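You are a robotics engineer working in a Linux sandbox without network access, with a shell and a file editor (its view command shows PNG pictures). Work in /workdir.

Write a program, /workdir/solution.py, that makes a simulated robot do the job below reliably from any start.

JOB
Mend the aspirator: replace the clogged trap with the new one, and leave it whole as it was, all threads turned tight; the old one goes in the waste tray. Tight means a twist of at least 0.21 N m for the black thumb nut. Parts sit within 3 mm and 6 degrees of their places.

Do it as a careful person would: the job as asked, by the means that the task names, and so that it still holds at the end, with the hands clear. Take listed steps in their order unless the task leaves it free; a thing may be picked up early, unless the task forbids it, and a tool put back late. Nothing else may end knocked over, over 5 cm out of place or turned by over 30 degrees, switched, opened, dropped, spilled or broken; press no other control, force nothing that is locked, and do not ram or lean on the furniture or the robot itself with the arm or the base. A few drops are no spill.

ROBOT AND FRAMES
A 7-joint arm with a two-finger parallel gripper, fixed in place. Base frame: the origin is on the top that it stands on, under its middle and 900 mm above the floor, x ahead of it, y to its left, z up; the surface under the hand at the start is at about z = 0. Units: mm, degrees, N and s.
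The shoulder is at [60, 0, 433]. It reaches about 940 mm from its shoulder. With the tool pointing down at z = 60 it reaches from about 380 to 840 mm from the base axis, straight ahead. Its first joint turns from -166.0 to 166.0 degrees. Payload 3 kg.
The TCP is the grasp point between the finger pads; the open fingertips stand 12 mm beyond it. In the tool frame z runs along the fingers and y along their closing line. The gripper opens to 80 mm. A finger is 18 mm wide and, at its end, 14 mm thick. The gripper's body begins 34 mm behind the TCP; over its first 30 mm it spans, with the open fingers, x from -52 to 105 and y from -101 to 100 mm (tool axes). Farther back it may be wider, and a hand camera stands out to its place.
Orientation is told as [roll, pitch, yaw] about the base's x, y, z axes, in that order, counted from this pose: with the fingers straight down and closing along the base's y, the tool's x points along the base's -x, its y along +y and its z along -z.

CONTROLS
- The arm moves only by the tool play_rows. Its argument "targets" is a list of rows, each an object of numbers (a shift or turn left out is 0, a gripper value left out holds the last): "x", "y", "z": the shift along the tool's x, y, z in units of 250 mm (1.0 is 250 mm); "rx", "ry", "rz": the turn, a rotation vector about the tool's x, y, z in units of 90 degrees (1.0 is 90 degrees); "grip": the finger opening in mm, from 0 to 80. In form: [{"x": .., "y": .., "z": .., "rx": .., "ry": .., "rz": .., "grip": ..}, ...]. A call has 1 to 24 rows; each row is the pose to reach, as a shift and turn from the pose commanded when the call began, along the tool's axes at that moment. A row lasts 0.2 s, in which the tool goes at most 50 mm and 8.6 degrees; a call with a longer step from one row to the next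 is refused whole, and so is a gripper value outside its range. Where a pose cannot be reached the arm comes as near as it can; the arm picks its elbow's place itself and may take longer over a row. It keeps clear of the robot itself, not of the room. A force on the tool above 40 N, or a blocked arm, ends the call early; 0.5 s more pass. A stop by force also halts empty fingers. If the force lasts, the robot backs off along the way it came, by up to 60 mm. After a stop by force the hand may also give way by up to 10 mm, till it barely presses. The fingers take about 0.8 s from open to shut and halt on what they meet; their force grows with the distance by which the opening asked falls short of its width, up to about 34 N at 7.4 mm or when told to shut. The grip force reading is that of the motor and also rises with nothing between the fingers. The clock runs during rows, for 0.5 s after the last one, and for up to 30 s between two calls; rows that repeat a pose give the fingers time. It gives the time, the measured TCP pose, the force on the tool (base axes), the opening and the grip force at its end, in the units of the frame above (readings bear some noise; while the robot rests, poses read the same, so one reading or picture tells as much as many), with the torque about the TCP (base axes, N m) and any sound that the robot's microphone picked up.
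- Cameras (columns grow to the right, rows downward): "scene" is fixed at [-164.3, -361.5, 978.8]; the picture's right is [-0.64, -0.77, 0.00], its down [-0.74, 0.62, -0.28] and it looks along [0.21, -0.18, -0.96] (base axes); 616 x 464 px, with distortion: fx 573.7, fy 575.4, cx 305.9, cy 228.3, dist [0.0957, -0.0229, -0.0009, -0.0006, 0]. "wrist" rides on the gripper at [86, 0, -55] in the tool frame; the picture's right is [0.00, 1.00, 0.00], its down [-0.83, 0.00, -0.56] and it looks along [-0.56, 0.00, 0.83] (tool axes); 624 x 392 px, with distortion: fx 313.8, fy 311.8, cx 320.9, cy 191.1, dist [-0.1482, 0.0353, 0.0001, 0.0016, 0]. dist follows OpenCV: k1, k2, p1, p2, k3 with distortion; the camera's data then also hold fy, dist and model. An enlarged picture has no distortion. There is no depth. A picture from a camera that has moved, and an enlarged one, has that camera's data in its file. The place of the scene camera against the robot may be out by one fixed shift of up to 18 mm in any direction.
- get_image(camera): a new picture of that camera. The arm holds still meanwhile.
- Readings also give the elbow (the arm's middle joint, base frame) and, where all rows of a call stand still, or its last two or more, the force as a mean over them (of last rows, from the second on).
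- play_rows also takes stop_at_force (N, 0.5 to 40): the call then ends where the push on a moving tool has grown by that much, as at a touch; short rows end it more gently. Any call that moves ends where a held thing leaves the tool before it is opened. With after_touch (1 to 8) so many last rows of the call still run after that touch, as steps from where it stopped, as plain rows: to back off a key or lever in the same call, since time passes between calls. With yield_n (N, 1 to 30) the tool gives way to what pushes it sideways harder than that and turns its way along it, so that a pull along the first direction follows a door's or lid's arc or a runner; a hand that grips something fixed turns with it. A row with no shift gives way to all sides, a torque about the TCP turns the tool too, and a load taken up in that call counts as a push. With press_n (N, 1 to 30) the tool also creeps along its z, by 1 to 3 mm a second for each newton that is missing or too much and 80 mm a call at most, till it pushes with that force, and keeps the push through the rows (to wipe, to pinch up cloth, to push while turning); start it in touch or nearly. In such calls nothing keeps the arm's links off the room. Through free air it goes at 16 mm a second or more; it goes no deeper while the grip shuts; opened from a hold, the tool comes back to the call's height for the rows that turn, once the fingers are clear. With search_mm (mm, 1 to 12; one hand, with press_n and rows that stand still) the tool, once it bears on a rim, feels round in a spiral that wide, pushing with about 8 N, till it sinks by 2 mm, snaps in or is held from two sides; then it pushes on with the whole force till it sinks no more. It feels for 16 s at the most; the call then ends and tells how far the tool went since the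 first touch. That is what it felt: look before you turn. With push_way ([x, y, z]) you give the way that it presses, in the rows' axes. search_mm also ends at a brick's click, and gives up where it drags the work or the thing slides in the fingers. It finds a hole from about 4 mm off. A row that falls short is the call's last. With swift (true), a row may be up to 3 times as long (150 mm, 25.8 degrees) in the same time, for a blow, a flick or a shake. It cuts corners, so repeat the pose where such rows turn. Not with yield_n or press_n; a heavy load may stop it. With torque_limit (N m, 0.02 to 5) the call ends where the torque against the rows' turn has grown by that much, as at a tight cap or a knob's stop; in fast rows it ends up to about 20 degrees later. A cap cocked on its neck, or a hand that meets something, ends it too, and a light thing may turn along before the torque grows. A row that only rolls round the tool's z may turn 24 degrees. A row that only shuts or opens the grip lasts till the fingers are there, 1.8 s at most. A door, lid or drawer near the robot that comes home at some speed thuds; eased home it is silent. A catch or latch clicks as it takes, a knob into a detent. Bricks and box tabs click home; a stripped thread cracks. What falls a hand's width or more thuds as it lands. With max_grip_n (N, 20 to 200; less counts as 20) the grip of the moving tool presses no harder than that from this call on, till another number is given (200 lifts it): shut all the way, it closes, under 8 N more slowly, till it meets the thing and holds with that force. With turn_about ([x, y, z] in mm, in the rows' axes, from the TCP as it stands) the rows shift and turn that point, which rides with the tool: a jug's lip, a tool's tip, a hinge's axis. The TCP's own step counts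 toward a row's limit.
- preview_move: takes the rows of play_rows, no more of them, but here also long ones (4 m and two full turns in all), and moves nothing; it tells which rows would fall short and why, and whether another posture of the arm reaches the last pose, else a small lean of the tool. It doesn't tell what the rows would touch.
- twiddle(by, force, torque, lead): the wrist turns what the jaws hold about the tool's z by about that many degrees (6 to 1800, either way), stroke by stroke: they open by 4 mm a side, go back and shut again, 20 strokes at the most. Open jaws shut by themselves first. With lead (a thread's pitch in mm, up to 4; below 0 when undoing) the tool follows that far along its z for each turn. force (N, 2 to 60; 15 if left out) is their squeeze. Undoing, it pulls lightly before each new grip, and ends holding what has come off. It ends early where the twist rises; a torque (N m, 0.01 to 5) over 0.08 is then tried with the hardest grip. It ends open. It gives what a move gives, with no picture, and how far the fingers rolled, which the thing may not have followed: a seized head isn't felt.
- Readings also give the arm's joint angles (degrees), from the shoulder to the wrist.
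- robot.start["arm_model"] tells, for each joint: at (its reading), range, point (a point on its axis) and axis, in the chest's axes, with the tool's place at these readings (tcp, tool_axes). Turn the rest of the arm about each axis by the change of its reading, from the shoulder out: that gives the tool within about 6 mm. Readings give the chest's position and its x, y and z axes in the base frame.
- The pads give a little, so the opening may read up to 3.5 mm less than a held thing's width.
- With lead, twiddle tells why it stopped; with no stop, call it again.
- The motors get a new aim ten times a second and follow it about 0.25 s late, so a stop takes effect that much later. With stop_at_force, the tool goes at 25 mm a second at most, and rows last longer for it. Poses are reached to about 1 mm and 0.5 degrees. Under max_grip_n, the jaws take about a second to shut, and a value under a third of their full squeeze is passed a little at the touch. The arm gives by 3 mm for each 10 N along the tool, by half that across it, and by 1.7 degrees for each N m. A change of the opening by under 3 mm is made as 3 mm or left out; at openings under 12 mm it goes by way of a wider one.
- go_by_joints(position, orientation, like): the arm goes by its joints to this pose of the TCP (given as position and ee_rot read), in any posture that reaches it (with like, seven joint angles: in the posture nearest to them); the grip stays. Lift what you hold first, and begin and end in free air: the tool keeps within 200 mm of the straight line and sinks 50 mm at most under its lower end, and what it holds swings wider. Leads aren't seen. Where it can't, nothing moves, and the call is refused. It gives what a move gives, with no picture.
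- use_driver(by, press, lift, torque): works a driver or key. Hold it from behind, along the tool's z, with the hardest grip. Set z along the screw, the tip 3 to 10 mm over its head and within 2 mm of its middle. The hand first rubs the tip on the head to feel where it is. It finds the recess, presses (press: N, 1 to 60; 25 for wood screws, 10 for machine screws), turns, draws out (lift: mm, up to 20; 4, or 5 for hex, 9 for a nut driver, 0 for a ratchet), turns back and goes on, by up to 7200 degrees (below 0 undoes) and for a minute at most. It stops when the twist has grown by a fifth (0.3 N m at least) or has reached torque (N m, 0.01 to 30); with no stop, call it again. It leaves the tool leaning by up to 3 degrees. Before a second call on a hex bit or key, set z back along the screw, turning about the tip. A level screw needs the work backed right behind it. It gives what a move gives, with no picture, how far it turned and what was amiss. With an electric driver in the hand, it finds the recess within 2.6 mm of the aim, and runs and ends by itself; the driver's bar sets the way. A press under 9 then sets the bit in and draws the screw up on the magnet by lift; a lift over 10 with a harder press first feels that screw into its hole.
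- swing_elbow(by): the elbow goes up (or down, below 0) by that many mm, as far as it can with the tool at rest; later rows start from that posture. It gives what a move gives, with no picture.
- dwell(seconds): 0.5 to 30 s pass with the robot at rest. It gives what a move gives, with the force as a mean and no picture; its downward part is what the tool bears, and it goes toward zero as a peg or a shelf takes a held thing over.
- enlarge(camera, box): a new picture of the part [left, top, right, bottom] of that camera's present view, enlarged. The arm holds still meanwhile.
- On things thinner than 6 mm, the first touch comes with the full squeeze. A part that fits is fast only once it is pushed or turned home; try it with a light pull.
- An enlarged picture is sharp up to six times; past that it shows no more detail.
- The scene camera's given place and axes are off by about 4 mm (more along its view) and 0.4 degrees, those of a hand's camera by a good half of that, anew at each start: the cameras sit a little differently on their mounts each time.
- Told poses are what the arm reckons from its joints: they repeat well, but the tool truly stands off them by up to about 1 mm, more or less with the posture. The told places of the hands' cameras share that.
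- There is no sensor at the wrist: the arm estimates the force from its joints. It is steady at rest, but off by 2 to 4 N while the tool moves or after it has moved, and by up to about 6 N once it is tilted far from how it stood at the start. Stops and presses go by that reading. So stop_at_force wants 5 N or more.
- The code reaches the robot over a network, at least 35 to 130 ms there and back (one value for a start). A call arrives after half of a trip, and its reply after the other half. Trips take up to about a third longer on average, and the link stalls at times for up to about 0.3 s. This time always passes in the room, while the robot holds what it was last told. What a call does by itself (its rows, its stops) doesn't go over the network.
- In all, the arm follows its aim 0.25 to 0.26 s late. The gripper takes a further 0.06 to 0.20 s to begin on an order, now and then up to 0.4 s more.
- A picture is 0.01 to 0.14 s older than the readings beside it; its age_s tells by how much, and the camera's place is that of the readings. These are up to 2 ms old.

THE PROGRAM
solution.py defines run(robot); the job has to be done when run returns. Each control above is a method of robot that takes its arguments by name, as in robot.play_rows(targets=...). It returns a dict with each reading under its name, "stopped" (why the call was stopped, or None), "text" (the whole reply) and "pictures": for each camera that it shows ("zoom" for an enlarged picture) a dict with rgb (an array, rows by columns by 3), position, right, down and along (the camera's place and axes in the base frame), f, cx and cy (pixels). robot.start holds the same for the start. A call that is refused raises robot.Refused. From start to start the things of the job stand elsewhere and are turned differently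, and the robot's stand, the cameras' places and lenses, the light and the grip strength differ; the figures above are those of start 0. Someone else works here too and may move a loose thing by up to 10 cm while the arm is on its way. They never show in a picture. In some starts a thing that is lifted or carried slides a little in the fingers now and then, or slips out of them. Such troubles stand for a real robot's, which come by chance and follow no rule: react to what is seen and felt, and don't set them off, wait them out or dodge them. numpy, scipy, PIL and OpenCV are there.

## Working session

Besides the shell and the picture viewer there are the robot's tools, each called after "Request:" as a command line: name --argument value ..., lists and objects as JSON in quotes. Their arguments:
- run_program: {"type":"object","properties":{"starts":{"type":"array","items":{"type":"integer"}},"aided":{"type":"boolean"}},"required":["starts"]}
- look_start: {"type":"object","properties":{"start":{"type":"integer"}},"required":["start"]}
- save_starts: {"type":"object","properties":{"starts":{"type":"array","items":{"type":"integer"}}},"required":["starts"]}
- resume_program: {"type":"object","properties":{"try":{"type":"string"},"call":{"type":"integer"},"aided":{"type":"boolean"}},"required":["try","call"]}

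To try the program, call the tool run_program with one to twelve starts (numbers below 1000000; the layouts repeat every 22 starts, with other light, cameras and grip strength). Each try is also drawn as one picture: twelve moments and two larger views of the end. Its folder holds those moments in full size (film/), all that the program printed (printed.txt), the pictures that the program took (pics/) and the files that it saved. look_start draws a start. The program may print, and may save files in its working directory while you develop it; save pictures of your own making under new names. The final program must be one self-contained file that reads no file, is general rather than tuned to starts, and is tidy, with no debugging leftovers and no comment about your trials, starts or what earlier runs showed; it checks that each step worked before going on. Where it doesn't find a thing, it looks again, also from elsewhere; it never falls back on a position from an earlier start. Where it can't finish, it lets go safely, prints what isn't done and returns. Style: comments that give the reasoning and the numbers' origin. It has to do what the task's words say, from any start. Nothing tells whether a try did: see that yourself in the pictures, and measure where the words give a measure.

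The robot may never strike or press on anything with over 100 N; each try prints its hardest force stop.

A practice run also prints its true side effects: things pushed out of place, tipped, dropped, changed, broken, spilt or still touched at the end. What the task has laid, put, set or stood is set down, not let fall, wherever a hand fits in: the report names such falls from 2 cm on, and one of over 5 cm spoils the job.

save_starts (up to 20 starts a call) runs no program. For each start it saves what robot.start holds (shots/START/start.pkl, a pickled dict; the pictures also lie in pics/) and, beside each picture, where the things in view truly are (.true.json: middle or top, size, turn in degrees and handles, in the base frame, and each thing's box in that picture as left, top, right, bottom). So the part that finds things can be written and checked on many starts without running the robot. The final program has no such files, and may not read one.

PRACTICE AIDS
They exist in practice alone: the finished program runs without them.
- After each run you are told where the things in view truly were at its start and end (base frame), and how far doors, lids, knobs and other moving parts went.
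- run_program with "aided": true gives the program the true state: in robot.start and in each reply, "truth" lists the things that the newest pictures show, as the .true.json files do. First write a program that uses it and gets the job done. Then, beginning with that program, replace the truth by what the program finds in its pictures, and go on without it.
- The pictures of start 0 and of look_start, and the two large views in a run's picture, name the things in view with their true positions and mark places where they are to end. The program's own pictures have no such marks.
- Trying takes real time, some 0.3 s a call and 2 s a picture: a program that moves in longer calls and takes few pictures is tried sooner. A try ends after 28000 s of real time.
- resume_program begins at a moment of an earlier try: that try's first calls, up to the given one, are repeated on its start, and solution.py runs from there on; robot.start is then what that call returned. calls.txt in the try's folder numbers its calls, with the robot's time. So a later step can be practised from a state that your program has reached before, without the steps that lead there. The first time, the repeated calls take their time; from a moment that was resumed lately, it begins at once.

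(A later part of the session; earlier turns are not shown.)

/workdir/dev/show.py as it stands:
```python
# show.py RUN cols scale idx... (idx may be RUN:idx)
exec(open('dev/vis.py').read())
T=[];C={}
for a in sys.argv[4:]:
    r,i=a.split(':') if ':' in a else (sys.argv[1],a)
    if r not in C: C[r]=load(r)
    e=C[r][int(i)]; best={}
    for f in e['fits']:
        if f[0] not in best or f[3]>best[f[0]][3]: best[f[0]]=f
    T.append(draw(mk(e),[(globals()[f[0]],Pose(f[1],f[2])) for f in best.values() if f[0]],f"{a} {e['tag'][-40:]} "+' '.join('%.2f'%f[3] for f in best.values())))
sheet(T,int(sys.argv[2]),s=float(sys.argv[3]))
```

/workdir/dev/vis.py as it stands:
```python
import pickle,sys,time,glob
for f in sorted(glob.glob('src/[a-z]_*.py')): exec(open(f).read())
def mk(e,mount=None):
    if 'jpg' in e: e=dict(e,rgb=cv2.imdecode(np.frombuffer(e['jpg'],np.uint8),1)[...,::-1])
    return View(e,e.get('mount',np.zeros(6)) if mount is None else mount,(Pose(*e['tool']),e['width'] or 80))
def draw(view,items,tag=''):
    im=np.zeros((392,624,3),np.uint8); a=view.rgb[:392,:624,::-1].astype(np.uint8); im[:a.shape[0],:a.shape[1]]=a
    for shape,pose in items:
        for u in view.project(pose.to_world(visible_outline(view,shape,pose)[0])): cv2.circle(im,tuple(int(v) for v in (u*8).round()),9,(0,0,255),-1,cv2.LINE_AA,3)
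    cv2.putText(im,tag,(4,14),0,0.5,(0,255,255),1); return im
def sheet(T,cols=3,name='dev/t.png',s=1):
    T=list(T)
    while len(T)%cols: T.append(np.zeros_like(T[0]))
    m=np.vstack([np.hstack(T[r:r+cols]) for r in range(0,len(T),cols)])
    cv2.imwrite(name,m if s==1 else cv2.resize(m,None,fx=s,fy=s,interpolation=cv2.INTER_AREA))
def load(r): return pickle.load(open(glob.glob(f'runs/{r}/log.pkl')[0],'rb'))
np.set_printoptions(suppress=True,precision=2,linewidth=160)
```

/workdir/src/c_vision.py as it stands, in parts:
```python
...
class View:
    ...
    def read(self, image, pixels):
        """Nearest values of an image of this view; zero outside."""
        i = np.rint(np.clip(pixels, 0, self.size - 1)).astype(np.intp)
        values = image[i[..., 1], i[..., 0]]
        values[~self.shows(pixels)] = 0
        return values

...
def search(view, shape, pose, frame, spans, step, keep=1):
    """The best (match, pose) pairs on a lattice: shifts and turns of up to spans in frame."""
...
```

```bash
cd /workdir; grep -n "fit 88 " runs/016_start50/trace.txt | head -1; awk '/screw_on/ && !/take/' runs/016_start50/trace.txt | sed -n 1,60p | cut -c1-190
```

```text
447:  fit 88 screw_on/follow_nut/see_in_stack NUT q 0.17 board [-55.03, -0.75, 146.04] d [-1.03, -0.75, 3.74] tilt 0.0 hand [-0.42, -3.06, 11.09]
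  fit 80 screw_on/lower_onto/measure_hold NUT q 0.72 board [130.52, -10.17, 27.94] d [0.0, 0.09, 0.11] tilt 0.3 hand [-0.3, 0.09, 15.16]
  fit 80 screw_on/lower_onto/measure_hold NUT q 0.71 board [130.72, -10.15, 28.08] d [0.2, 0.07, -0.03] tilt 0.4 hand [-0.11, 0.07, 15.02]
632.5 screw_on/lower_onto/go/travel/rise/move [130.3, -10.7, 194.0] [-0.3, 0.0, 100.0] F [0.2, 2.6, -0.5] T 0.2 w 27.3 q [45, 106]  
634.2 screw_on/lower_onto/go/travel/move [-54.1, -0.6, 193.4] [-0.2, 0.1, 98.0] F [1.3, 1.5, -1.8] T 0.07 w 27.3 q [55, 144]  
635.5 screw_on/lower_onto/go/travel/straighten/rise/move [-53.7, -0.4, 274.0] [-0.1, 0.0, 98.0] F [2.2, 2.7, -1.1] T -0.04 w 27.3 q [79, 146]  
638.4 screw_on/lower_onto/go/travel/straighten [-54.0, 0.5, 274.3] [-0.1, 0.1, 97.5] F [1.8, 3.1, -0.8] T 0.22 w 27.3 q [15, 147]  
639.6 screw_on/lower_onto/go/travel/straighten/move [-53.3, -0.5, 193.3] [0.1, -0.2, 98.1] F [-1.4, 2.3, -1.3] T 0.21 w 27.3 q [12, 147]  
640.6 screw_on/lower_onto/go/travel/move [-53.5, -0.8, 182.2] [0.1, -0.2, 98.0] F [-0.4, 2.4, 0.5] T 0.28 w 27.3 q [11, 146]  
  fit 81 screw_on/lower_onto/measure_hold NUT q 0.73 board [-53.84, -0.58, 167.2] d [-0.0, -0.28, -0.15] tilt 0.2 hand [-0.3, -0.19, 15.0]
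  fit 81 screw_on/lower_onto/measure_hold NUT q 0.74 board [-53.59, -0.58, 167.34] d [0.25, -0.28, -0.3] tilt 0.2 hand [-0.05, -0.19, 14.86]
641.7 screw_on/lower_onto/settle/move [-53.4, -0.7, 171.0] [0.1, -0.2, 98.1] F [0.4, 1.8, 0.0] T 0.18 w 27.3 q [10, 146]  
643.8 screw_on/lower_onto/settle [-53.3, -1.0, 170.8] [0.1, -0.2, 98.0] F [1.4, 2.8, 0.6] T -0.12 w 27.3 q [10, 146]  
645.8 screw_on/lower_onto/settle [-53.3, -0.4, 171.0] [0.1, -0.2, 98.0] F [-1.2, 3.4, -0.2] T -0.14 w 27.3 q [10, 146]  
647.7 screw_on/lower_onto/settle [-54.3, -0.7, 171.3] [-0.1, 0.2, 97.5] F [1.1, 2.8, 0.4] T 0.24 w 27.3 q [10, 146]  
648.5 screw_on/lower_onto/settle/move [-54.3, -0.7, 171.3] [-0.1, 0.2, 97.5] F [1.2, 2.8, 0.4] T 0.23 w 27.3 q [10, 146]  
650.0 screw_on/lower_onto/move [-53.4, 0.2, 167.6] [-0.1, 0.2, 97.5] F [0.9, 4.4, 1.2] T 0.11 w 27.3 q [10, 146] stopped in row 5: the force on the tool changed by as much as was asked; the 
667.6 screw_on/lower_onto [-56.2, -0.5, 163.1] [0.1, 0.5, 97.1] F [1.1, -2.8, 0.8] T 0.0 w 27.3 q [9, 147]  
668.4 screw_on/rise/move [-56.2, -0.6, 163.1] [0.1, 0.5, 97.1] F [1.5, -3.3, 0.2] T 0.04 w 27.3 q [9, 147]  
671.3 screw_on/stroke/roll [-56.3, -0.6, 162.3] [0.3, -0.3, -164.8] F [1.0, -4.3, -3.3] T 0.04 w 27.3 q [-38, 144]  
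674.9 screw_on/roll [-57.9, -0.1, 162.3] [0.0, 0.3, 97.5] F [2.8, 3.1, -2.8] T 0.02 w 40.3 q [9, 147]  
  fit 82 screw_on/follow_nut/see_in_stack NUT q 0.74 board [-55.91, -0.66, 147.89] d [-1.91, -0.66, 0.1] tilt 0.0 hand [1.97, 0.5, 14.42]
675.9 screw_on/follow_nut/move [-57.9, 0.1, 156.7] [-0.1, 0.3, 97.2] F [1.3, 2.4, -3.3] T 0.15 w 40.3 q [8, 147]  
679.7 screw_on/stroke/roll [-56.2, -0.1, 156.2] [0.2, -0.1, -165.1] F [0.3, -4.3, -0.6] T -0.09 w 27.8 q [-39, 144]  
683.2 screw_on/roll [-58.1, 0.2, 157.2] [0.0, 0.3, 97.6] F [0.0, 2.9, 0.6] T 0.22 w 39.8 q [8, 147]  
  fit 83 screw_on/follow_nut/see_in_stack NUT q 0.71 board [-55.51, -0.59, 147.13] d [-1.51, -0.59, 0.15] tilt 0.0 hand [2.57, 0.65, 10.08]
684.2 screw_on/follow_nut/move [-58.1, -0.0, 156.1] [0.0, 0.3, 97.1] F [-0.3, 3.4, 0.8] T 0.32 w 39.8 q [8, 147]  
687.9 screw_on/stroke/roll [-56.3, -0.4, 155.4] [0.0, -0.3, -165.1] F [0.7, -3.8, -0.3] T 0.14 w 27.8 q [-39, 143]  
691.5 screw_on/roll [-57.8, 0.1, 156.1] [0.2, 0.5, 97.6] F [1.4, 2.9, -0.1] T 0.12 w 39.8 q [8, 147]  
  fit 84 screw_on/follow_nut/see_in_stack NUT q 0.70 board [-56.0, -0.7, 146.16] d [-2.0, -0.7, -0.06] tilt 0.0 hand [1.75, 0.7, 9.95]
692.5 screw_on/follow_nut/move [-57.9, -0.1, 154.9] [0.2, 0.5, 97.0] F [0.9, 2.3, 0.2] T 0.29 w 39.8 q [8, 147]  
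696.2 screw_on/stroke/roll [-56.3, -0.0, 154.6] [0.1, -0.3, -165.1] F [0.6, -1.4, -0.3] T -0.11 w 27.8 q [-39, 143]  
699.8 screw_on/roll [-58.0, -0.4, 155.6] [-0.2, 0.2, 97.7] F [2.0, 2.8, -1.2] T -0.01 w 39.8 q [9, 147]  
  fit 85 screw_on/follow_nut/see_in_stack NUT q 0.69 board [-56.08, -0.71, 145.0] d [-2.08, -0.71, -0.25] tilt 0.0 hand [1.89, 0.31, 10.6]
700.8 screw_on/follow_nut/move [-58.1, -0.4, 154.3] [-0.2, 0.2, 97.1] F [1.5, 3.0, -1.5] T 0.22 w 39.8 q [9, 146]  
704.5 screw_on/stroke/roll [-56.2, -0.3, 153.9] [0.2, -0.2, -165.2] F [2.8, -0.4, 0.4] T 0.39 w 27.8 q [-39, 143]  
708.1 screw_on/roll [-58.1, -0.1, 154.0] [0.2, 0.5, 97.5] F [0.4, 3.1, -0.6] T 0.23 w 39.8 q [8, 147]  
  fit 86 screw_on/follow_nut/see_in_stack NUT q 0.73 board [-56.14, -0.51, 144.11] d [-2.14, -0.51, 0.02] tilt 0.0 hand [1.85, 0.25, 9.91]
709.0 screw_on/follow_nut/move [-58.1, -0.2, 153.9] [0.1, 0.4, 96.9] F [0.4, 3.4, -0.4] T 0.13 w 39.8 q [8, 147]  
713.3 screw_on/stroke/roll [-56.3, -1.0, 153.2] [0.3, -0.2, -165.2] F [1.4, 0.7, -0.6] T 0.1 w 27.8 q [-39, 143]  
716.9 screw_on/roll [-58.0, -0.3, 153.1] [0.0, 0.4, 97.7] F [0.5, 4.1, 1.0] T -0.28 w 39.8 q [9, 146]  
  fit 87 screw_on/follow_nut/see_in_stack NUT q 0.72 board [-56.14, -0.69, 143.21] d [-2.14, -0.69, 0.01] tilt 0.0 hand [1.78, 0.35, 9.9]
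717.9 screw_on/follow_nut/move [-57.9, -0.3, 153.1] [-0.1, 0.4, 97.1] F [0.6, 3.6, 0.7] T -0.31 w 39.8 q [9, 146]  
721.6 screw_on/stroke/roll [-56.3, -2.5, 152.8] [0.6, -0.2, -165.3] F [-3.7, -1.0, 0.2] T 0.06 w 27.3 q [-38, 143]  
725.2 screw_on/roll [-54.9, -4.0, 157.1] [-0.7, 0.5, 97.2] F [-7.3, -1.8, 8.8] T -0.04 w 39.3 q [10, 146]  
  fit 88 screw_on/follow_nut/see_in_stack NUT q 0.17 board [-55.03, -0.75, 146.04] d [-1.03, -0.75, 3.74] tilt 0.0 hand [-0.42, -3.06, 11.09]
  fit 89 screw_on/follow_nut/see_in_stack NUT q 0.25 board [-43.27, 6.44, 141.85] d [10.73, 6.44, -6.45] tilt 15.0 hand [10.92, -10.79, 15.48]
  fit 102 screw_on/lower_onto/measure_hold NUT q 0.72 board [-50.36, -0.16, 167.78] d [-0.0, 0.01, -0.25] tilt 0.5 hand [3.41, 0.01, 13.12]
  fit 102 screw_on/lower_onto/measure_hold NUT q 0.76 board [-52.57, -0.08, 166.56] d [-2.21, 0.02, 0.97] tilt 0.3 hand [1.2, 0.02, 14.34]
822.5 screw_on/lower_onto/go/travel/move [-57.4, -0.0, 180.5] [-0.1, -0.4, 97.9] F [0.5, 3.2, -1.5] T 0.19 w 27.3 q [35, 146]  
  fit 103 screw_on/lower_onto/measure_hold NUT q 0.72 board [-54.11, -0.27, 167.63] d [-0.0, 0.11, -0.27] tilt 0.1 hand [3.41, 0.12, 12.85]
  fit 103 screw_on/lower_onto/measure_hold NUT q 0.74 board [-56.38, -0.26, 166.24] d [-2.26, 0.18, 1.13] tilt 0.8 hand [1.15, 0.19, 14.25]
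823.5 screw_on/lower_onto/settle/move [-57.2, 0.3, 168.9] [-0.1, -0.4, 97.9] F [0.5, 2.4, -1.3] T 0.13 w 27.3 q [32, 145]  
825.5 screw_on/lower_onto/settle [-57.2, 0.2, 168.6] [-0.1, -0.5, 97.9] F [-0.1, 3.0, -1.9] T -0.01 w 27.3 q [32, 145]  
827.0 screw_on/lower_onto/move [-57.9, 0.5, 162.9] [-0.1, -0.5, 97.9] F [0.7, 3.4, -2.0] T 0.21 w 27.3 q [31, 145] stopped in row 5: the force on the tool changed by as much as was asked; th
827.8 screw_on/rise/move [-57.9, 0.5, 162.9] [-0.1, -0.6, 97.9] F [1.8, 7.0, -3.8] T 0.19 w 27.3 q [31, 145]  
830.7 screw_on/stroke/roll [-56.4, -0.9, 161.9] [-0.1, 0.0, -164.5] F [-3.9, -4.3, -8.8] T 0.11 w 27.3 q [-16, 146]  
834.4 screw_on/roll [-57.2, 0.0, 163.5] [-0.1, -0.3, 98.5] F [-1.4, 3.0, -1.4] T 0.09 w 40.3 q [31, 145]  
  fit 104 screw_on/follow_nut/see_in_stack NUT q 0.74 board [-56.18, 0.55, 147.86] d [-2.18, 0.55, 0.07] tilt 0.0 hand [1.09, -0.53, 15.64]
835.3 screw_on/follow_nut/move [-57.4, 0.5, 162.3] [-0.2, -0.3, 98.0] F [0.1, 3.3, -1.3] T 0.26 w 40.3 q [30, 145]  
839.3 screw_on/stroke/roll [-56.7, 1.1, 161.7] [-0.2, 0.2, -164.5] F [1.5, -1.8, -1.0] T 0.17 w 27.6 q [-16, 146]  
```

```bash
cd /workdir; n=$(grep -n "fit 100 " runs/016_start60/trace.txt | head -1 | cut -d: -f1); sed -n "$((n-12)),$((n+45))p" runs/016_start60/trace.txt | cut -c1-190; python3 dev/show.py 016_start50 3 0.66 87 88 89 016_start60:99 016_start60:100 016_start60:101
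```

```text
  fit 97 screw_on/follow_nut/see_in_stack NUT q 0.73 board [53.59, -0.25, 146.46] d [-0.41, -0.25, -0.79] tilt 0.0 hand [-0.89, -0.95, 9.35]
775.2 screw_on/follow_nut/move [54.3, -0.8, 153.4] [0.0, -0.3, 84.9] F [1.1, -2.2, 3.1] T 0.13 w 40.0 q [9, 134]  
779.7 screw_on/stroke/roll [53.3, -0.9, 152.6] [-0.2, 0.2, -177.5] F [4.7, 1.3, 3.4] T 0.05 w 29.2 q [-39, 132]  
782.9 screw_on/roll [54.4, -0.8, 153.8] [0.0, 0.0, 85.5] F [0.4, -1.8, 2.8] T -0.01 w 40.0 q [8, 134]  
  fit 98 screw_on/follow_nut/see_in_stack NUT q 0.70 board [53.82, -0.28, 145.67] d [-0.18, -0.28, 0.13] tilt 0.0 hand [-0.58, -0.52, 8.13]
783.9 screw_on/follow_nut/move [54.3, -1.0, 152.6] [0.0, -0.1, 84.9] F [0.7, -1.0, 3.6] T 0.02 w 40.0 q [8, 134]  
787.4 screw_on/stroke/roll [53.1, 2.7, 152.5] [-0.4, 0.2, -176.8] F [9.9, 3.7, 3.0] T 0.04 w 27.7 q [-38, 132]  
791.0 screw_on/roll [54.5, -1.1, 152.7] [0.3, -0.3, 85.4] F [0.9, -1.9, 2.7] T 0.04 w 39.6 q [8, 134]  
  fit 99 screw_on/follow_nut/see_in_stack NUT q 0.74 board [53.94, -0.41, 144.73] d [-0.06, -0.41, -0.03] tilt 0.0 hand [-0.54, -0.73, 7.97]
792.0 screw_on/follow_nut/move [54.5, -1.1, 151.8] [0.2, -0.4, 84.8] F [1.6, -2.8, 3.3] T 0.07 w 39.6 q [8, 134]  
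795.6 screw_on/stroke/roll [53.6, 0.1, 152.3] [-0.2, 0.1, -177.1] F [7.3, 3.8, 6.7] T 0.05 w 27.7 q [-39, 132]  
799.2 screw_on/roll [54.4, 2.4, 153.5] [0.4, -0.1, 85.5] F [11.9, 0.1, 6.2] T -0.15 w 38.5 q [8, 134]  
  fit 100 screw_on/follow_nut/see_in_stack NUT q 0.12 board [53.75, -0.28, 146.43] d [-0.25, -0.28, 2.61] tilt 0.0 hand [-0.59, 2.63, 7.09]
  fit 101 screw_on/follow_nut/see_in_stack NUT q 0.27 board [54.61, 7.52, 132.92] d [0.61, 7.52, -15.38] tilt 13.5 hand [0.26, -5.27, 20.54]
801.1 back_off/grip [54.2, 5.7, 154.5] [0.7, -0.3, 86.1] F [11.3, -1.1, 4.2] T -0.1 w 47.5 q [8, 134]  
802.1 back_off/rise/move [54.4, 2.2, 181.2] [-0.6, -0.3, 85.8] F [9.1, -1.5, -2.2] T -0.02 w 47.5 q [10, 135]  
806.3 take/locate/go/travel/move [55.6, -1.4, 217.0] [0.1, 0.1, -55.8] F [1.7, -1.6, 1.6] T -0.02 w 45.7 q [-15, 135]  
807.9 take/locate/go/travel/move [55.7, -1.7, 226.2] [0.1, 0.1, -94.7] F [0.8, -1.3, 2.4] T -0.08 w 45.7 q [-22, 135]  
  fit 102 take/locate/see_in_stack NUT q 0.73 board [54.49, -1.47, 143.59] d [0.49, -1.47, -1.91] tilt 0.0 hand [1.03, 0.09, 82.61]
810.9 take/unscrew/over_nut/go/travel/move [54.9, -1.3, 183.3] [-0.3, 0.3, -177.1] F [-0.1, -2.6, 1.6] T 0.11 w 41.8 q [-30, 134]  
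812.0 take/unscrew/over_nut/go/travel/move [55.3, -1.5, 170.8] [-0.3, 0.3, -176.9] F [-0.3, 0.0, 3.3] T 0.06 w 41.8 q [-29, 134]  
812.7 take/unscrew/over_nut/settle/move [55.2, -1.6, 170.9] [-0.3, 0.3, -176.9] F [-0.3, 0.1, 3.4] T 0.09 w 41.8 q [-29, 134]  
814.7 take/unscrew/over_nut/settle [55.2, -1.6, 170.8] [-0.3, 0.3, -176.9] F [0.0, 0.4, 1.7] T 0.04 w 41.8 q [-29, 134]  
815.7 back_off/grip [55.2, -1.6, 170.7] [-0.3, 0.3, -176.9] F [0.0, 0.4, 1.7] T 0.03 w 51.5 q [-29, 134]  
816.7 back_off/rise/move [54.5, -1.6, 191.0] [-0.3, 0.3, -176.9] F [0.3, -2.7, -0.2] T 0.0 w 51.5 q [-31, 134]  
819.5 take/locate/go/travel/move [53.2, 0.3, 233.6] [-0.2, 0.0, -94.0] F [-1.7, -1.9, 0.4] T -0.13 w 47.5 q [-23, 136]  
  fit 103 take/locate/see_in_stack NUT q 0.73 board [54.81, -1.81, 143.76] d [0.81, -1.81, -1.74] tilt 0.0 hand [-1.59, -1.82, 89.85]
822.4 take/unscrew/over_nut/go/travel/move [54.0, -0.5, 191.0] [-0.1, -0.4, -176.8] F [-0.3, -3.6, 2.8] T 0.04 w 39.6 q [-31, 135]  
823.5 take/unscrew/over_nut/go/travel/move [53.8, 0.3, 178.4] [-0.1, -0.4, -176.5] F [-0.6, -2.5, 3.0] T 0.03 w 39.6 q [-30, 134]  
824.2 take/unscrew/over_nut/settle/move [53.6, 0.2, 178.3] [-0.1, -0.4, -176.6] F [-0.6, -2.5, 3.0] T 0.03 w 39.6 q [-30, 134]  
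826.2 take/unscrew/over_nut/settle [54.0, -0.2, 178.7] [-0.1, -0.4, -176.6] F [-1.3, -2.6, 1.5] T 0.02 w 39.6 q [-30, 134]  
827.8 take/unscrew/over_nut/move [54.3, -0.2, 159.1] [-0.1, -0.4, -176.5] F [1.1, -1.8, 4.6] T 0.01 w 39.6 q [-27, 134]  
828.6 take/unscrew/over_nut/settle/move [54.1, -0.3, 159.0] [-0.1, -0.4, -176.6] F [1.1, -1.8, 4.7] T 0.03 w 39.6 q [-27, 134]  
830.6 take/unscrew/over_nut/settle [54.3, -0.1, 158.8] [-0.1, -0.4, -176.6] F [0.5, -2.1, 0.5] T 0.07 w 39.6 q [-27, 133]  
  fit 104 take/unscrew/follow_nut/see_in_stack NUT q 0.71 board [54.58, -1.62, 143.31] d [0.58, -1.62, -0.45] tilt 0.0 hand [-1.43, 0.06, 15.5]
831.5 take/unscrew/follow_nut/move [54.5, -0.2, 158.8] [-0.1, -0.4, -176.6] F [0.5, -2.1, 0.5] T 0.06 w 39.6 q [-27, 133]  
834.9 take/unscrew/stroke/roll [55.7, -1.0, 160.5] [0.4, 0.4, 85.8] F [-2.5, -4.0, 4.7] T 0.16 w 28.1 q [22, 134]  
838.5 take/unscrew/roll [53.8, -0.5, 158.2] [0.1, 0.0, -177.1] F [-0.8, -3.0, 0.1] T 0.12 w 40.0 q [-28, 134]  
  fit 105 take/unscrew/follow_nut/see_in_stack NUT q 0.76 board [54.45, -1.59, 144.19] d [0.45, -1.59, -0.03] tilt 0.0 hand [-1.12, 0.52, 14.01]
839.4 take/unscrew/follow_nut/move [53.7, -0.4, 159.3] [0.1, 0.0, -176.5] F [-0.4, -2.9, 0.6] T 0.1 w 40.0 q [-28, 134]  
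842.8 take/unscrew/stroke/roll [56.1, -1.3, 160.9] [0.1, 0.5, 85.5] F [-3.9, -8.1, 2.0] T 0.1 w 28.8 q [20, 134]  
846.4 take/unscrew/roll [53.8, -0.2, 159.3] [0.2, -0.1, -176.9] F [-1.5, -1.6, 2.1] T 0.02 w 40.0 q [-29, 134]  
  fit 106 take/unscrew/follow_nut/see_in_stack NUT q 0.72 board [54.32, -1.56, 145.03] d [0.32, -1.56, -0.07] tilt 0.0 hand [-1.35, 0.35, 14.27]
847.4 take/unscrew/follow_nut/move [53.7, -0.4, 160.4] [0.1, -0.1, -176.4] F [-1.7, -2.0, 1.5] T 0.02 w 40.0 q [-29, 134]  
850.6 take/unscrew/stroke/roll [56.1, -1.3, 162.0] [0.0, 0.7, 85.8] F [-3.6, -7.8, 3.6] T 0.02 w 29.2 q [20, 134]  
854.2 take/unscrew/roll [54.4, -0.3, 160.0] [0.2, -0.2, -177.1] F [1.3, -3.6, 2.0] T 0.19 w 40.3 q [-29, 133]  
  fit 107 take/unscrew/follow_nut/see_in_stack NUT q 0.76 board [54.62, -1.52, 145.95] d [0.62, -1.52, 0.01] tilt 0.0 hand [-1.19, 0.06, 14.05]
855.1 take/unscrew/follow_nut/move [54.1, -0.1, 160.9] [0.2, -0.2, -176.6] F [1.1, -3.2, 1.1] T 0.2 w 40.3 q [-29, 134]  
858.5 take/unscrew/stroke/roll [56.4, -1.2, 162.3] [-0.1, 0.5, 85.5] F [-3.5, -7.4, 1.2] T -0.07 w 29.2 q [20, 134]  
862.1 take/unscrew/roll [53.8, -0.4, 161.2] [0.0, -0.1, -177.1] F [-0.4, -2.3, 1.3] T 0.22 w 40.0 q [-30, 133]  
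  fit 108 take/unscrew/follow_nut/see_in_stack NUT q 0.78 board [54.35, -1.62, 146.9] d [0.35, -1.62, 0.03] tilt 0.0 hand [-1.21, 0.44, 14.3]
863.0 take/unscrew/follow_nut/move [53.9, -0.3, 162.2] [0.0, -0.1, -176.6] F [0.3, -2.2, 0.6] T 0.16 w 40.0 q [-30, 133]  
866.5 take/unscrew/stroke/roll [56.7, -1.0, 163.4] [-0.1, 0.7, 85.6] F [-5.3, -8.3, 3.9] T 0.13 w 27.4 q [19, 134]  
870.0 take/unscrew/roll [53.5, -0.4, 162.1] [0.0, -0.2, -177.1] F [0.9, -2.1, 1.2] T 0.05 w 40.3 q [-30, 134]  
  fit 109 take/unscrew/follow_nut/see_in_stack NUT q 0.80 board [55.27, -1.5, 148.07] d [1.27, -1.5, 0.26] tilt 0.0 hand [-1.3, 1.65, 14.04]
871.0 take/unscrew/follow_nut/move [54.1, -0.1, 163.0] [0.0, -0.2, -176.6] F [0.4, -1.7, -0.8] T 0.08 w 40.3 q [-30, 133]  
874.2 take/unscrew/stroke/roll [54.5, -0.8, 163.8] [0.3, 0.4, 85.6] F [-2.8, -4.1, 3.3] T 0.11 w 27.4 q [18, 135]  
875.0 take/unscrew/close_on/grip [54.5, -0.8, 163.8] [0.3, 0.2, 85.7] F [-2.7, -4.8, 4.1] T 0.11 w 27.4 q [18, 134]  
```

View /workdir/dev/t.png

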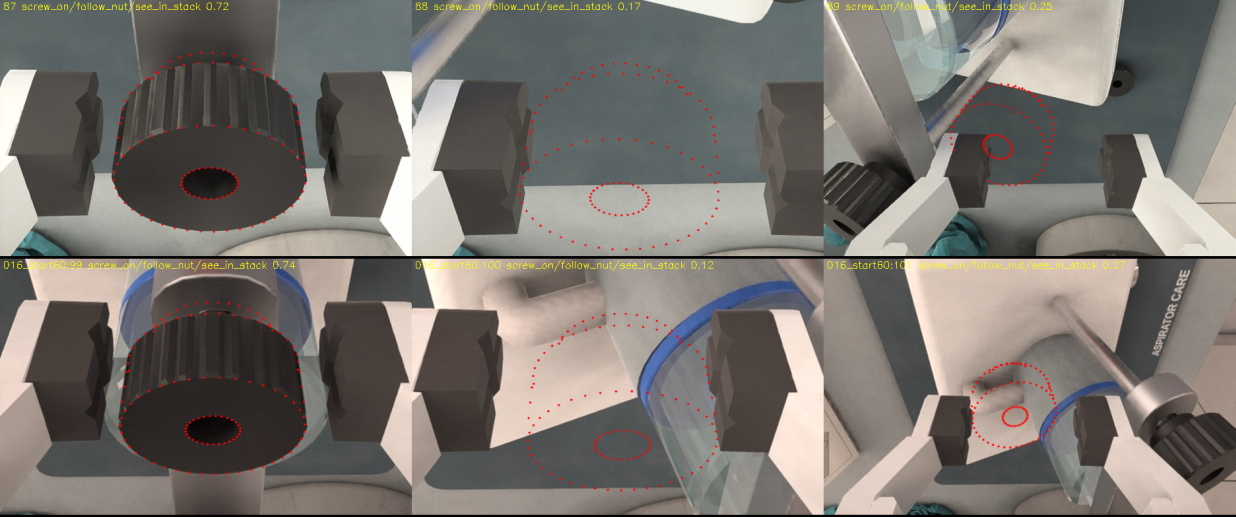

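```bash
cd /workdir; grep -E "^[0-9.]+ [a-z_/]*lower_onto \[" runs/01[3-6]_start*/trace.txt | cut -c1-200; n=$(grep -nE "^[0-9.]+ [a-z_/]*lower_onto \[" runs/016_start60/trace.txt | head -1 | cut -d: -f1); sed -n "$((n-9)),$((n+6))p" runs/016_start60/trace.txt | cut -c1-190; grep -n "search_mm" -A1 runs/016_start60/calls.txt | cut -c1-600
```

```text
runs/015_start34/trace.txt:614.0 fit_in/lower_onto [-0.9, -3.0, 139.6] [-0.7, -0.4, 31.8] F [0.3, -1.5, 0.6] T -0.22 w 55.9 q [6, 148] stopped in row 3: it sank and bears again, or is held from two si
runs/016_start50/trace.txt:667.6 screw_on/lower_onto [-56.2, -0.5, 163.1] [0.1, 0.5, 97.1] F [1.1, -2.8, 0.8] T 0.0 w 27.3 q [9, 147]  
runs/016_start50/trace.txt:938.2 screw_on/lower_onto [51.4, -3.1, 163.2] [0.0, 0.2, 96.6] F [0.1, 2.9, -0.6] T 0.14 w 28.9 q [27, 124] stopped in row 3: it sank and bears again, or is held from two si
runs/016_start51/trace.txt:639.5 screw_on/lower_onto [-52.8, -0.2, 163.6] [-0.1, -0.2, -134.3] F [0.0, -1.2, 2.4] T 0.04 w 27.3 q [27, 123] stopped in row 3: it sank and bears again, or is held from t
runs/016_start60/trace.txt:757.8 screw_on/lower_onto [54.3, 0.1, 162.8] [-0.1, 0.0, 85.4] F [1.5, 1.4, 10.3] T 0.05 w 27.4 q [11, 135]  
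730.8 screw_on/lower_onto/go/travel/move [53.5, 0.0, 193.3] [-0.2, -0.1, 85.5] F [0.9, -2.0, 2.2] T -0.01 w 28.8 q [11, 136]  
731.9 screw_on/lower_onto/go/travel/move [53.3, -0.2, 182.5] [-0.2, 0.0, 85.5] F [-0.6, -2.3, 4.1] T 0.07 w 28.8 q [12, 135]  
  fit 95 screw_on/lower_onto/measure_hold NUT q 0.79 board [53.62, -0.23, 167.44] d [-0.0, 0.33, -0.06] tilt 0.2 hand [0.27, 0.1, 15.06]
  fit 95 screw_on/lower_onto/measure_hold NUT q 0.76 board [54.19, -0.25, 167.82] d [0.58, 0.35, -0.43] tilt 0.2 hand [0.84, 0.12, 14.68]
732.9 screw_on/lower_onto/settle/move [53.7, -0.0, 170.7] [-0.2, -0.1, 85.5] F [-2.3, -4.2, 4.3] T 0.06 w 28.8 q [12, 135]  
734.8 screw_on/lower_onto/settle [53.8, -0.5, 171.6] [-0.2, -0.1, 85.5] F [-0.7, -2.2, 2.5] T 0.04 w 28.8 q [12, 135]  
736.8 screw_on/lower_onto/settle [53.3, 0.1, 170.7] [0.2, 0.3, 85.0] F [-0.7, -2.5, 2.2] T 0.0 w 28.8 q [11, 135]  
738.8 screw_on/lower_onto/settle [53.4, 0.2, 171.4] [-0.2, -0.1, 85.5] F [0.6, -4.0, 0.7] T -0.01 w 28.8 q [12, 135]  
740.4 screw_on/lower_onto/move [53.8, -0.0, 167.1] [-0.2, -0.1, 85.5] F [-2.1, -2.1, 2.4] T 0.0 w 28.8 q [11, 135] stopped in row 5: the force on the tool changed by as much as was asked; th
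757.8 screw_on/lower_onto [54.3, 0.1, 162.8] [-0.1, 0.0, 85.4] F [1.5, 1.4, 10.3] T 0.05 w 27.4 q [11, 135]  
758.5 screw_on/rise/move [54.4, 0.1, 162.8] [-0.1, 0.0, 85.4] F [1.5, 1.4, 10.4] T 0.02 w 27.4 q [11, 135]  
761.5 screw_on/stroke/roll [53.4, 0.0, 161.0] [-0.3, 0.2, -176.9] F [2.4, 2.4, 7.2] T 0.07 w 27.4 q [-38, 132]  
765.1 screw_on/roll [54.6, -1.0, 160.1] [0.1, -0.3, 85.5] F [0.5, -1.7, 1.6] T 0.03 w 40.3 q [9, 134]  
  fit 96 screw_on/follow_nut/see_in_stack NUT q 0.70 board [54.4, -0.16, 148.15] d [0.4, -0.16, 0.36] tilt 0.0 hand [-0.15, -0.85, 11.95]
766.1 screw_on/follow_nut/move [54.3, -1.2, 155.2] [0.0, -0.3, 85.0] F [0.2, -1.4, 2.5] T 0.09 w 40.3 q [9, 134]  
770.2 screw_on/stroke/roll [53.3, 0.3, 153.7] [-0.3, 0.2, -177.3] F [4.3, 1.9, 3.3] T -0.01 w 28.8 q [-38, 132]  
```

```bash
cd /workdir; cat > dev/nutstat.py <<'E'
import re,glob,sys,numpy as np
for d in sorted(sum([glob.glob(f'runs/{r}_start*') for r in sys.argv[1:]],[])):
    L=open(d+'/trace.txt').read().split('\n')
    for i,l in enumerate(L):
        if ' screw_on/lower_onto/move ' in l and 'settle' in L[i-1]:
            P=lambda s:np.array(eval(re.search(r'\[.*?\]',s)[0]))
            a,b=P(L[i-1]),P(l)
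            k=max(j for j in range(i) if 'measure_hold' in L[j]); k-=1
            f=[x for x in L[i:i+12] if 'follow_nut/see' in x]
            seen=P(f[0]) if f else a*0
            sx=np.sign(a[0])*54
            nut=P(L[k]); t=P([x for x in L[:k] if not x.startswith('  fit')][-1])
            off=(nut-t)[:2]
            print(d[5:],'settles',sum('settle ' in x for x in L[k:i]),'before',np.round(a[:2]+off-[sx,0],1),'after',np.round(b[:2]+off-[sx,0],1),'z',b[2],'seen',np.round(seen[:2]-[sx,0],1))
E
python3 dev/nutstat.py 014 015 016
```

```text
014_start23 settles 2 before [0.2 0. ] after [-0.1 -0.3] z 163.6 seen [0.2 0.2]
014_start23 settles 2 before [-0.1  0.2] after [ 0.2 -0.2] z 164.0 seen [0.1 0.2]
014_start24 settles 3 before [-0.1 -0.1] after [-0.4 -0. ] z 163.4 seen [0. 0.]
014_start24 settles 2 before [-0.2  0.1] after [0.5 0.1] z 163.8 seen [ 0.1 -0.4]
014_start25 settles 3 before [-0.   0.3] after [0.3 0. ] z 162.9 seen [0.  0.2]
014_start25 settles 3 before [0.4 0.4] after [ 0.3 -0.1] z 163.8 seen [-0.  -0.3]
014_start27 settles 1 before [0.2 0.1] after [ 0.  -0.1] z 163.9 seen [-0.   0.2]
014_start27 settles 3 before [ 0.2 -0.2] after [-0.  -0.2] z 163.3 seen [-0.1  0. ]
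014_start28 settles 2 before [0.3 0.1] after [0.8 0.5] z 162.3 seen [-0.2 -0.1]
014_start28 settles 3 before [-0.1  0.3] after [-0.4  0.5] z 163.1 seen [-0.1  0.2]
014_start29 settles 2 before [-0.2  0.2] after [-0.1 -0. ] z 163.1 seen [-0.2  0. ]
014_start29 settles 2 before [-0.  -0.3] after [ 0.2 -0. ] z 163.5 seen [-0.2  0.3]
014_start30 settles 2 before [0.  0.3] after [-0.7  0.1] z 163.4 seen [-0.9  0.6]
014_start30 settles 3 before [-0.4  0.1] after [-0.1  0.1] z 163.6 seen [-0.2 -0.2]
014_start31 settles 3 before [-0.2 -0.2] after [ 0.2 -0.1] z 163.5 seen [0.5 0.4]
014_start31 settles 3 before [-0.3 -0.3] after [-0.2 -0.3] z 164.0 seen [0.2 0.2]
014_start32 settles 2 before [-0.2 -0. ] after [-0.4  0.4] z 163.4 seen [-0.4 -0.2]
014_start32 settles 3 before [0.2 0.7] after [-0.2 -0.2] z 163.3 seen [-0.3 -0.3]
014_start33 settles 1 before [0.2 0.1] after [-0.6 -0.2] z 163.1 seen [-0.3  0.2]
014_start33 settles 2 before [-0.1 -0. ] after [ 0.2 -0. ] z 163.4 seen [-0.1 -0. ]
016_start46 settles 2 before [ 0.3 -0. ] after [ 0. -0.] z 163.3 seen [0.  0.2]
016_start46 settles 1 before [-0.1  0. ] after [-0.2  0. ] z 163.0 seen [-0.1  0.2]
016_start47 settles 3 before [-0.3  0.5] after [-0.2  0.1] z 163.3 seen [0.2 0.3]
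016_start47 settles 2 before [-0.1 -0.2] after [-0.2  0. ] z 163.2 seen [ 0.3 -0.5]
016_start50 settles 3 before [-0.6 -0.5] after [0.3 0.4] z 167.6 seen [-1.9 -0.7]
016_start50 settles 1 before [ 0.1 -0.1] after [-0.6  0.2] z 162.9 seen [-2.2  0.6]
016_start50 settles 1 before [ 0.2 -0.1] after [ 1.2 -0.4] z 168.1 seen [ 1.  -1.6]
016_start51 settles 3 before [-0.5  0.6] after [0.1 0.3] z 167.7 seen [ 0.1 -0.2]
016_start51 settles 2 before [0.1 0.2] after [ 0.3 -0. ] z 163.4 seen [ 0.5 -0. ]
016_start52 settles 2 before [-0.2  0.2] after [-0.1 -0.4] z 163.3 seen [ 0.3 -0.6]
016_start52 settles 3 before [-0.1  0. ] after [-0.4 -0.4] z 163.5 seen [ 0.5 -0.1]
016_start53 settles 3 before [0.1 0.2] after [-0.2 -0.2] z 163.6 seen [0.2 0.1]
016_start53 settles 2 before [0.2 0.2] after [0.5 0.2] z 163.3 seen [0.3 0.3]
016_start54 settles 3 before [-0.1  0.2] after [ 0.3 -0.4] z 163.6 seen [0.1 0. ]
016_start54 settles 1 before [-0.3  0. ] after [-0.1 -0.2] z 163.4 seen [-0.2  0.2]
016_start58 settles 2 before [0.1 0.2] after [-0.5  0.3] z 163.2 seen [-0.3  0.2]
016_start58 settles 2 before [-0.  0.] after [-0.1 -0.2] z 162.8 seen [-0.2 -0. ]
016_start60 settles 2 before [0.1 0. ] after [-0.4 -0.3] z 163.0 seen [-0.6 -0.7]
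016_start60 settles 3 before [-0.3  0.2] after [ 0.1 -0. ] z 167.1 seen [ 0.4 -0.2]
016_start60 settles 1 before [ 0.  -0.4] after [ 0.3 -1.5] z 163.9 seen [ 0.7 -0.9]
016_start66 settles 2 before [0.4 0.2] after [ 0.7 -0.2] z 164.1 seen [-0.3  0.2]
016_start66 settles 1 before [0.  0.1] after [-0.5 -0.5] z 167.2 seen [-0.1 -0.4]
```

```bash
cd /workdir; grep -n "def lower_onto" -A32 dev/src_014/f_job.py; grep -n "def screw_on" -A12 dev/src_014/f_job.py; grep -h "screw_on/lower_onto/move " runs/014_start*/trace.txt | cut -c1-400 | head -3; grep -h "screw_on/lower_onto/move " runs/016_start*/trace.txt | cut -c1-150; tail -3 runs/016_start60/calls.txt | cut -c1-300
```

```text
402:    def lower_onto(self, part, seat, yaw):
403-        """Bring the held part down into its seat, the tool at about this yaw. The part's own turn
404-        is free, except for the bar's."""
405-        arm = self.arm
406-
407-        def tool():
408-            grasp = part.in_hand.inverse()
409-            spin = yaw - yaw_and_tilt(Pose(seat.p, seat.R) @ grasp)[0]
410-            return seat @ Pose(np.zeros(3), rot_z(180 * round(spin / 180) if part is self.bar else spin)) @ grasp
411-
412-        self.measure_hold(part)
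413-        if angle_between(-part.in_hand.R[:, 2], UP) > 5:  # a leaning hand would hit the studs
414-            self.park(part)
415-            self.take(part)
416-        self.go(tool().raised(part.entry + 14))
417-        if not self.measure_hold(part):
418-            raise Mishap(f"the {part.name} is not seen in the fingers")
419-        tool = tool()
420-        arm.settle(tool.raised(part.entry + 3))
421-        if part is self.bar:
422-            self.wiggle_down(tool)
423-        arm.move(tool.raised(-6), step=2.5, stop_at_force=12)
424-        if arm.tool.p[2] - tool.p[2] > 2 and part is not self.bar:  # on a rim: feel for the hole
425-            arm.send([{}] * 3, arm.aim, press_n=10, search_mm=6)
426-        gap = arm.tool.p[2] - tool.p[2]
427-        if gap > 2:
428-            raise Mishap(f"the {part.name} stops {gap:.0f} mm over its seat")
429-
430-    def wiggle_down(self, tool):
431-        """The bar's holes are close on the studs' shanks, which begin under the threads, 10 mm over
432-        its seat. Pushed there, the bar would catch at one end and tip; so it sinks slowly past
433-        that height while it circles and turns to and fro by about a millimetre."""
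434-        arm = self.arm
493:    def screw_on(self, nut):
494-        """Set the nut on its stud and run it down to a third of a turn short of the bar."""
495-        arm = self.arm
496-        start = Pose(at_height(self.seat(nut).p, THREAD_START), self.board.R)
497-        self.lower_onto(nut, start, azimuth(start.p) + STROKE_START + STROKE)
498-        arm.rise(0.7)
499-        nut.pose = start
500-        self.held, arm.least_width = None, None
501-        for _ in range(16):
502-            angle = min(STROKE, (nut.pose.p[2] - NUT_SEAT) / PITCH * 360 - 120)
503-            if angle < 30:
504-                arm.rise(40, step=15)
505-                return
589.7 screw_on/lower_onto/move [-54.3, 0.1, 163.6] [0.1, 0.0, -152.6] F [-1.1, -0.2, 0.7] T 0.07 w 27.3 q [0, 126] stopped in row 6: the force on the tool changed by as much as was asked; the commanded pose now lies on the ro 
696.4 screw_on/lower_onto/move [54.0, 0.1, 164.0] [0.3, -0.1, -153.9] F [-0.3, -0.2, 0.1] T 0.02 w 28.1 q [-4, 147] stopped in row 6: the force on the tool changed by as much as was asked; the commanded pose now lies on the ro 
633.9 screw_on/lower_onto/move [-54.4, -0.2, 163.4] [0.2, 0.5, -149.0] F [-0.9, -0.7, 1.0] T -0.12 w 27.7 q [1, 127] stopped in row 5: the force on the tool changed by as much as was asked; the commanded pose now lies on the ro 
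652.0 screw_on/lower_onto/move [-53.9, 0.0, 163.3] [-0.2, 0.3, -148.9] F [-0.5, -0.5, 1.7] T -0.08 w 27.4 q [1, 127] stopped in row 6: the force on th
762.5 screw_on/lower_onto/move [53.6, 0.2, 163.0] [-0.3, -0.5, -150.2] F [-0.9, 0.0, 1.6] T -0.15 w 27.4 q [0, 148] stopped in row 6: the force on the
656.5 screw_on/lower_onto/move [-54.6, 0.2, 163.3] [0.1, 0.3, -131.6] F [-1.1, 0.8, 2.3] T -0.02 w 27.4 q [14, 130] stopped in row 6: the force on the
760.3 screw_on/lower_onto/move [53.8, -0.0, 163.2] [0.0, 0.1, -132.8] F [-0.8, 0.5, 2.4] T -0.05 w 27.4 q [22, 150] stopped in row 5: the force on the
650.0 screw_on/lower_onto/move [-53.4, 0.2, 167.6] [-0.1, 0.2, 97.5] F [0.9, 4.4, 1.2] T 0.11 w 27.3 q [10, 146] stopped in row 5: the force on the to
827.0 screw_on/lower_onto/move [-57.9, 0.5, 162.9] [-0.1, -0.5, 97.9] F [0.7, 3.4, -2.0] T 0.21 w 27.3 q [31, 145] stopped in row 5: the force on the 
928.8 screw_on/lower_onto/move [55.0, -0.4, 168.1] [-0.2, 0.1, 97.3] F [0.3, 2.6, 0.1] T 0.19 w 28.9 q [28, 124] stopped in row 5: the force on the to
634.6 screw_on/lower_onto/move [-53.7, 0.4, 167.7] [-0.1, 0.0, -134.1] F [-0.6, -0.8, 1.1] T 0.04 w 27.3 q [28, 123] stopped in row 5: the force on th
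743.9 screw_on/lower_onto/move [54.2, -0.1, 163.4] [0.0, 0.0, -134.8] F [0.0, 0.6, 1.6] T 0.06 w 27.3 q [-2, 145] stopped in row 5: the force on the t
632.9 screw_on/lower_onto/move [-54.2, -0.2, 163.3] [0.1, -0.1, -146.0] F [-1.3, 1.1, 0.6] T 0.34 w 27.2 q [2, 126] stopped in row 6: the force on the
737.9 screw_on/lower_onto/move [53.8, -0.1, 163.5] [0.3, 0.5, -147.8] F [-1.1, -0.3, 0.4] T -0.01 w 27.7 q [0, 147] stopped in row 5: the force on the
672.2 screw_on/lower_onto/move [-54.1, 0.0, 163.6] [0.0, 0.3, -154.6] F [-1.0, -0.8, -0.4] T -0.06 w 27.2 q [37, 124] stopped in row 6: the force on t
787.4 screw_on/lower_onto/move [54.4, 0.2, 163.3] [0.0, 0.0, -155.3] F [0.0, -0.9, -1.4] T 0.05 w 27.2 q [3, 147] stopped in row 5: the force on the t
815.7 screw_on/lower_onto/move [-54.2, 0.0, 163.6] [0.2, 0.1, 92.1] F [-0.7, 0.6, 0.2] T -0.11 w 27.2 q [11, 146] stopped in row 5: the force on the t
922.9 screw_on/lower_onto/move [53.7, -0.1, 163.4] [0.1, 0.1, 92.2] F [0.0, 1.1, 1.1] T 0.18 w 27.8 q [10, 125] stopped in row 6: the force on the too
698.8 screw_on/lower_onto/move [-54.3, 0.5, 163.2] [0.0, 0.1, 122.8] F [0.3, 1.4, 1.6] T 0.15 w 28.7 q [8, 145] stopped in row 6: the force on the too
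811.6 screw_on/lower_onto/move [53.6, -0.0, 162.8] [0.0, -0.1, 121.5] F [1.4, -0.5, 2.7] T 0.08 w 29.1 q [9, 124] stopped in row 6: the force on the t
624.7 screw_on/lower_onto/move [-54.5, -0.3, 163.0] [-0.1, -0.1, 86.5] F [-0.1, -2.3, 3.6] T 0.03 w 27.4 q [11, 155] stopped in row 6: the force on th
740.4 screw_on/lower_onto/move [53.8, -0.0, 167.1] [-0.2, -0.1, 85.5] F [-2.1, -2.1, 2.4] T 0.0 w 28.8 q [11, 135] stopped in row 5: the force on the 
884.0 screw_on/lower_onto/move [54.8, -1.1, 163.9] [0.3, 0.1, 85.2] F [0.0, -3.2, 3.5] T 0.17 w 27.4 q [19, 134] stopped in row 6: the force on the to
658.2 screw_on/lower_onto/move [-52.9, 0.0, 164.1] [0.2, 0.1, 82.3] F [-0.7, -1.4, 2.4] T 0.06 w 27.4 q [6, 140] stopped in row 5: the force on the to
768.8 screw_on/lower_onto/move [53.3, -0.4, 167.2] [0.2, 0.3, 81.8] F [-2.3, -1.0, 2.0] T 0.08 w 28.1 q [3, 118] stopped in row 6: the force on the to
693 1099.7 s play_rows
694 1100.5 s play_rows
695 1101.6 s play_rows
```

```bash
cd /workdir; cat dev/tw.py; python3 dev/tw.py 016
```

```text
import re,sys,glob,numpy as np
import cv2
rows=[]
for r in sys.argv[1:]:
    L=open(f'runs/{r}/trace.txt').read().split('\n'); im=np.full((150,1500,3),255,np.uint8); x=5; zs=[]
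    Y=lambda t:int(120-t*130)
    for t in (0,0.21,0.5): cv2.line(im,(0,Y(t)),(1500,Y(t)),(200,200,200),1)
    for l in L:
        if 'tighten/follow_nut/see' in l: z=eval(re.search(r'board (\[.*?\])',l)[1]); cv2.putText(im,'%+d:%.1f'%(np.sign(z[0]),z[2]-141),(x-25,146 if len(zs)%2 else 12),0,0.4,(0,0,0),1); zs.append(z)
        m=re.search(r' T (\S+) w (\S+)',l)
        if m and 'tighten/twist' in l:
            w=float(m[2]); t=float(m[1])
            cv2.circle(im,(x,Y(t)),2,(255,0,0) if w>35 else (0,0,255),-1)
            if w<35: cv2.circle(im,(x,int(60-(w-27)*15)),1,(0,160,0),-1)
            x+=5
        elif m and l.split()[1].endswith('tighten/grip') and float(m[2])>35: cv2.line(im,(x,0),(x,150),(0,0,0),1); x+=30
    cv2.putText(im,r,(1380,20),0,0.5,(0,0,0),1); rows.append(im)
cv2.imwrite('dev/t.png',np.vstack(rows))Traceback (most recent call last):
  File "/workdir/dev/tw.py", line 5, in <module>
    L=open(f'runs/{r}/trace.txt').read().split('\n'); im=np.full((150,1500,3),255,np.uint8); x=5; zs=[]
      ~~~~^^^^^^^^^^^^^^^^^^^^^^^
FileNotFoundError: [Errno 2] No such file or directory: 'runs/016/trace.txt'
```

View /workdir/dev/t.png

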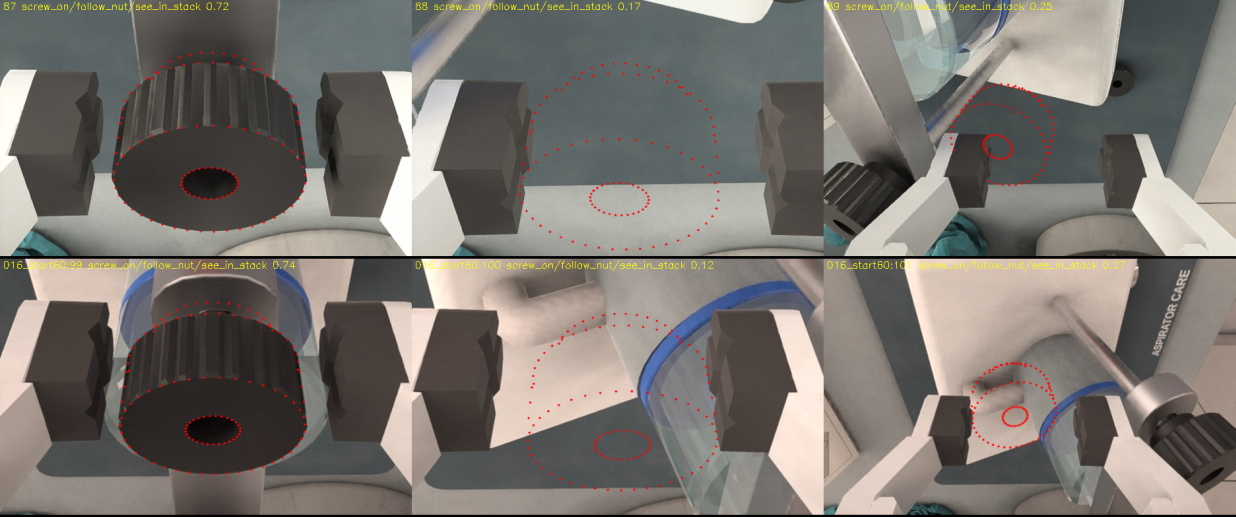

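```bash
cd /workdir; sed -i 's/1500,3)/1000,3)/; s/(1380,20)/(880,20)/' dev/tw.py; python3 dev/tw.py 016_start{46,47,52,53,54,58,60,66}
```

```text
(no output)
```

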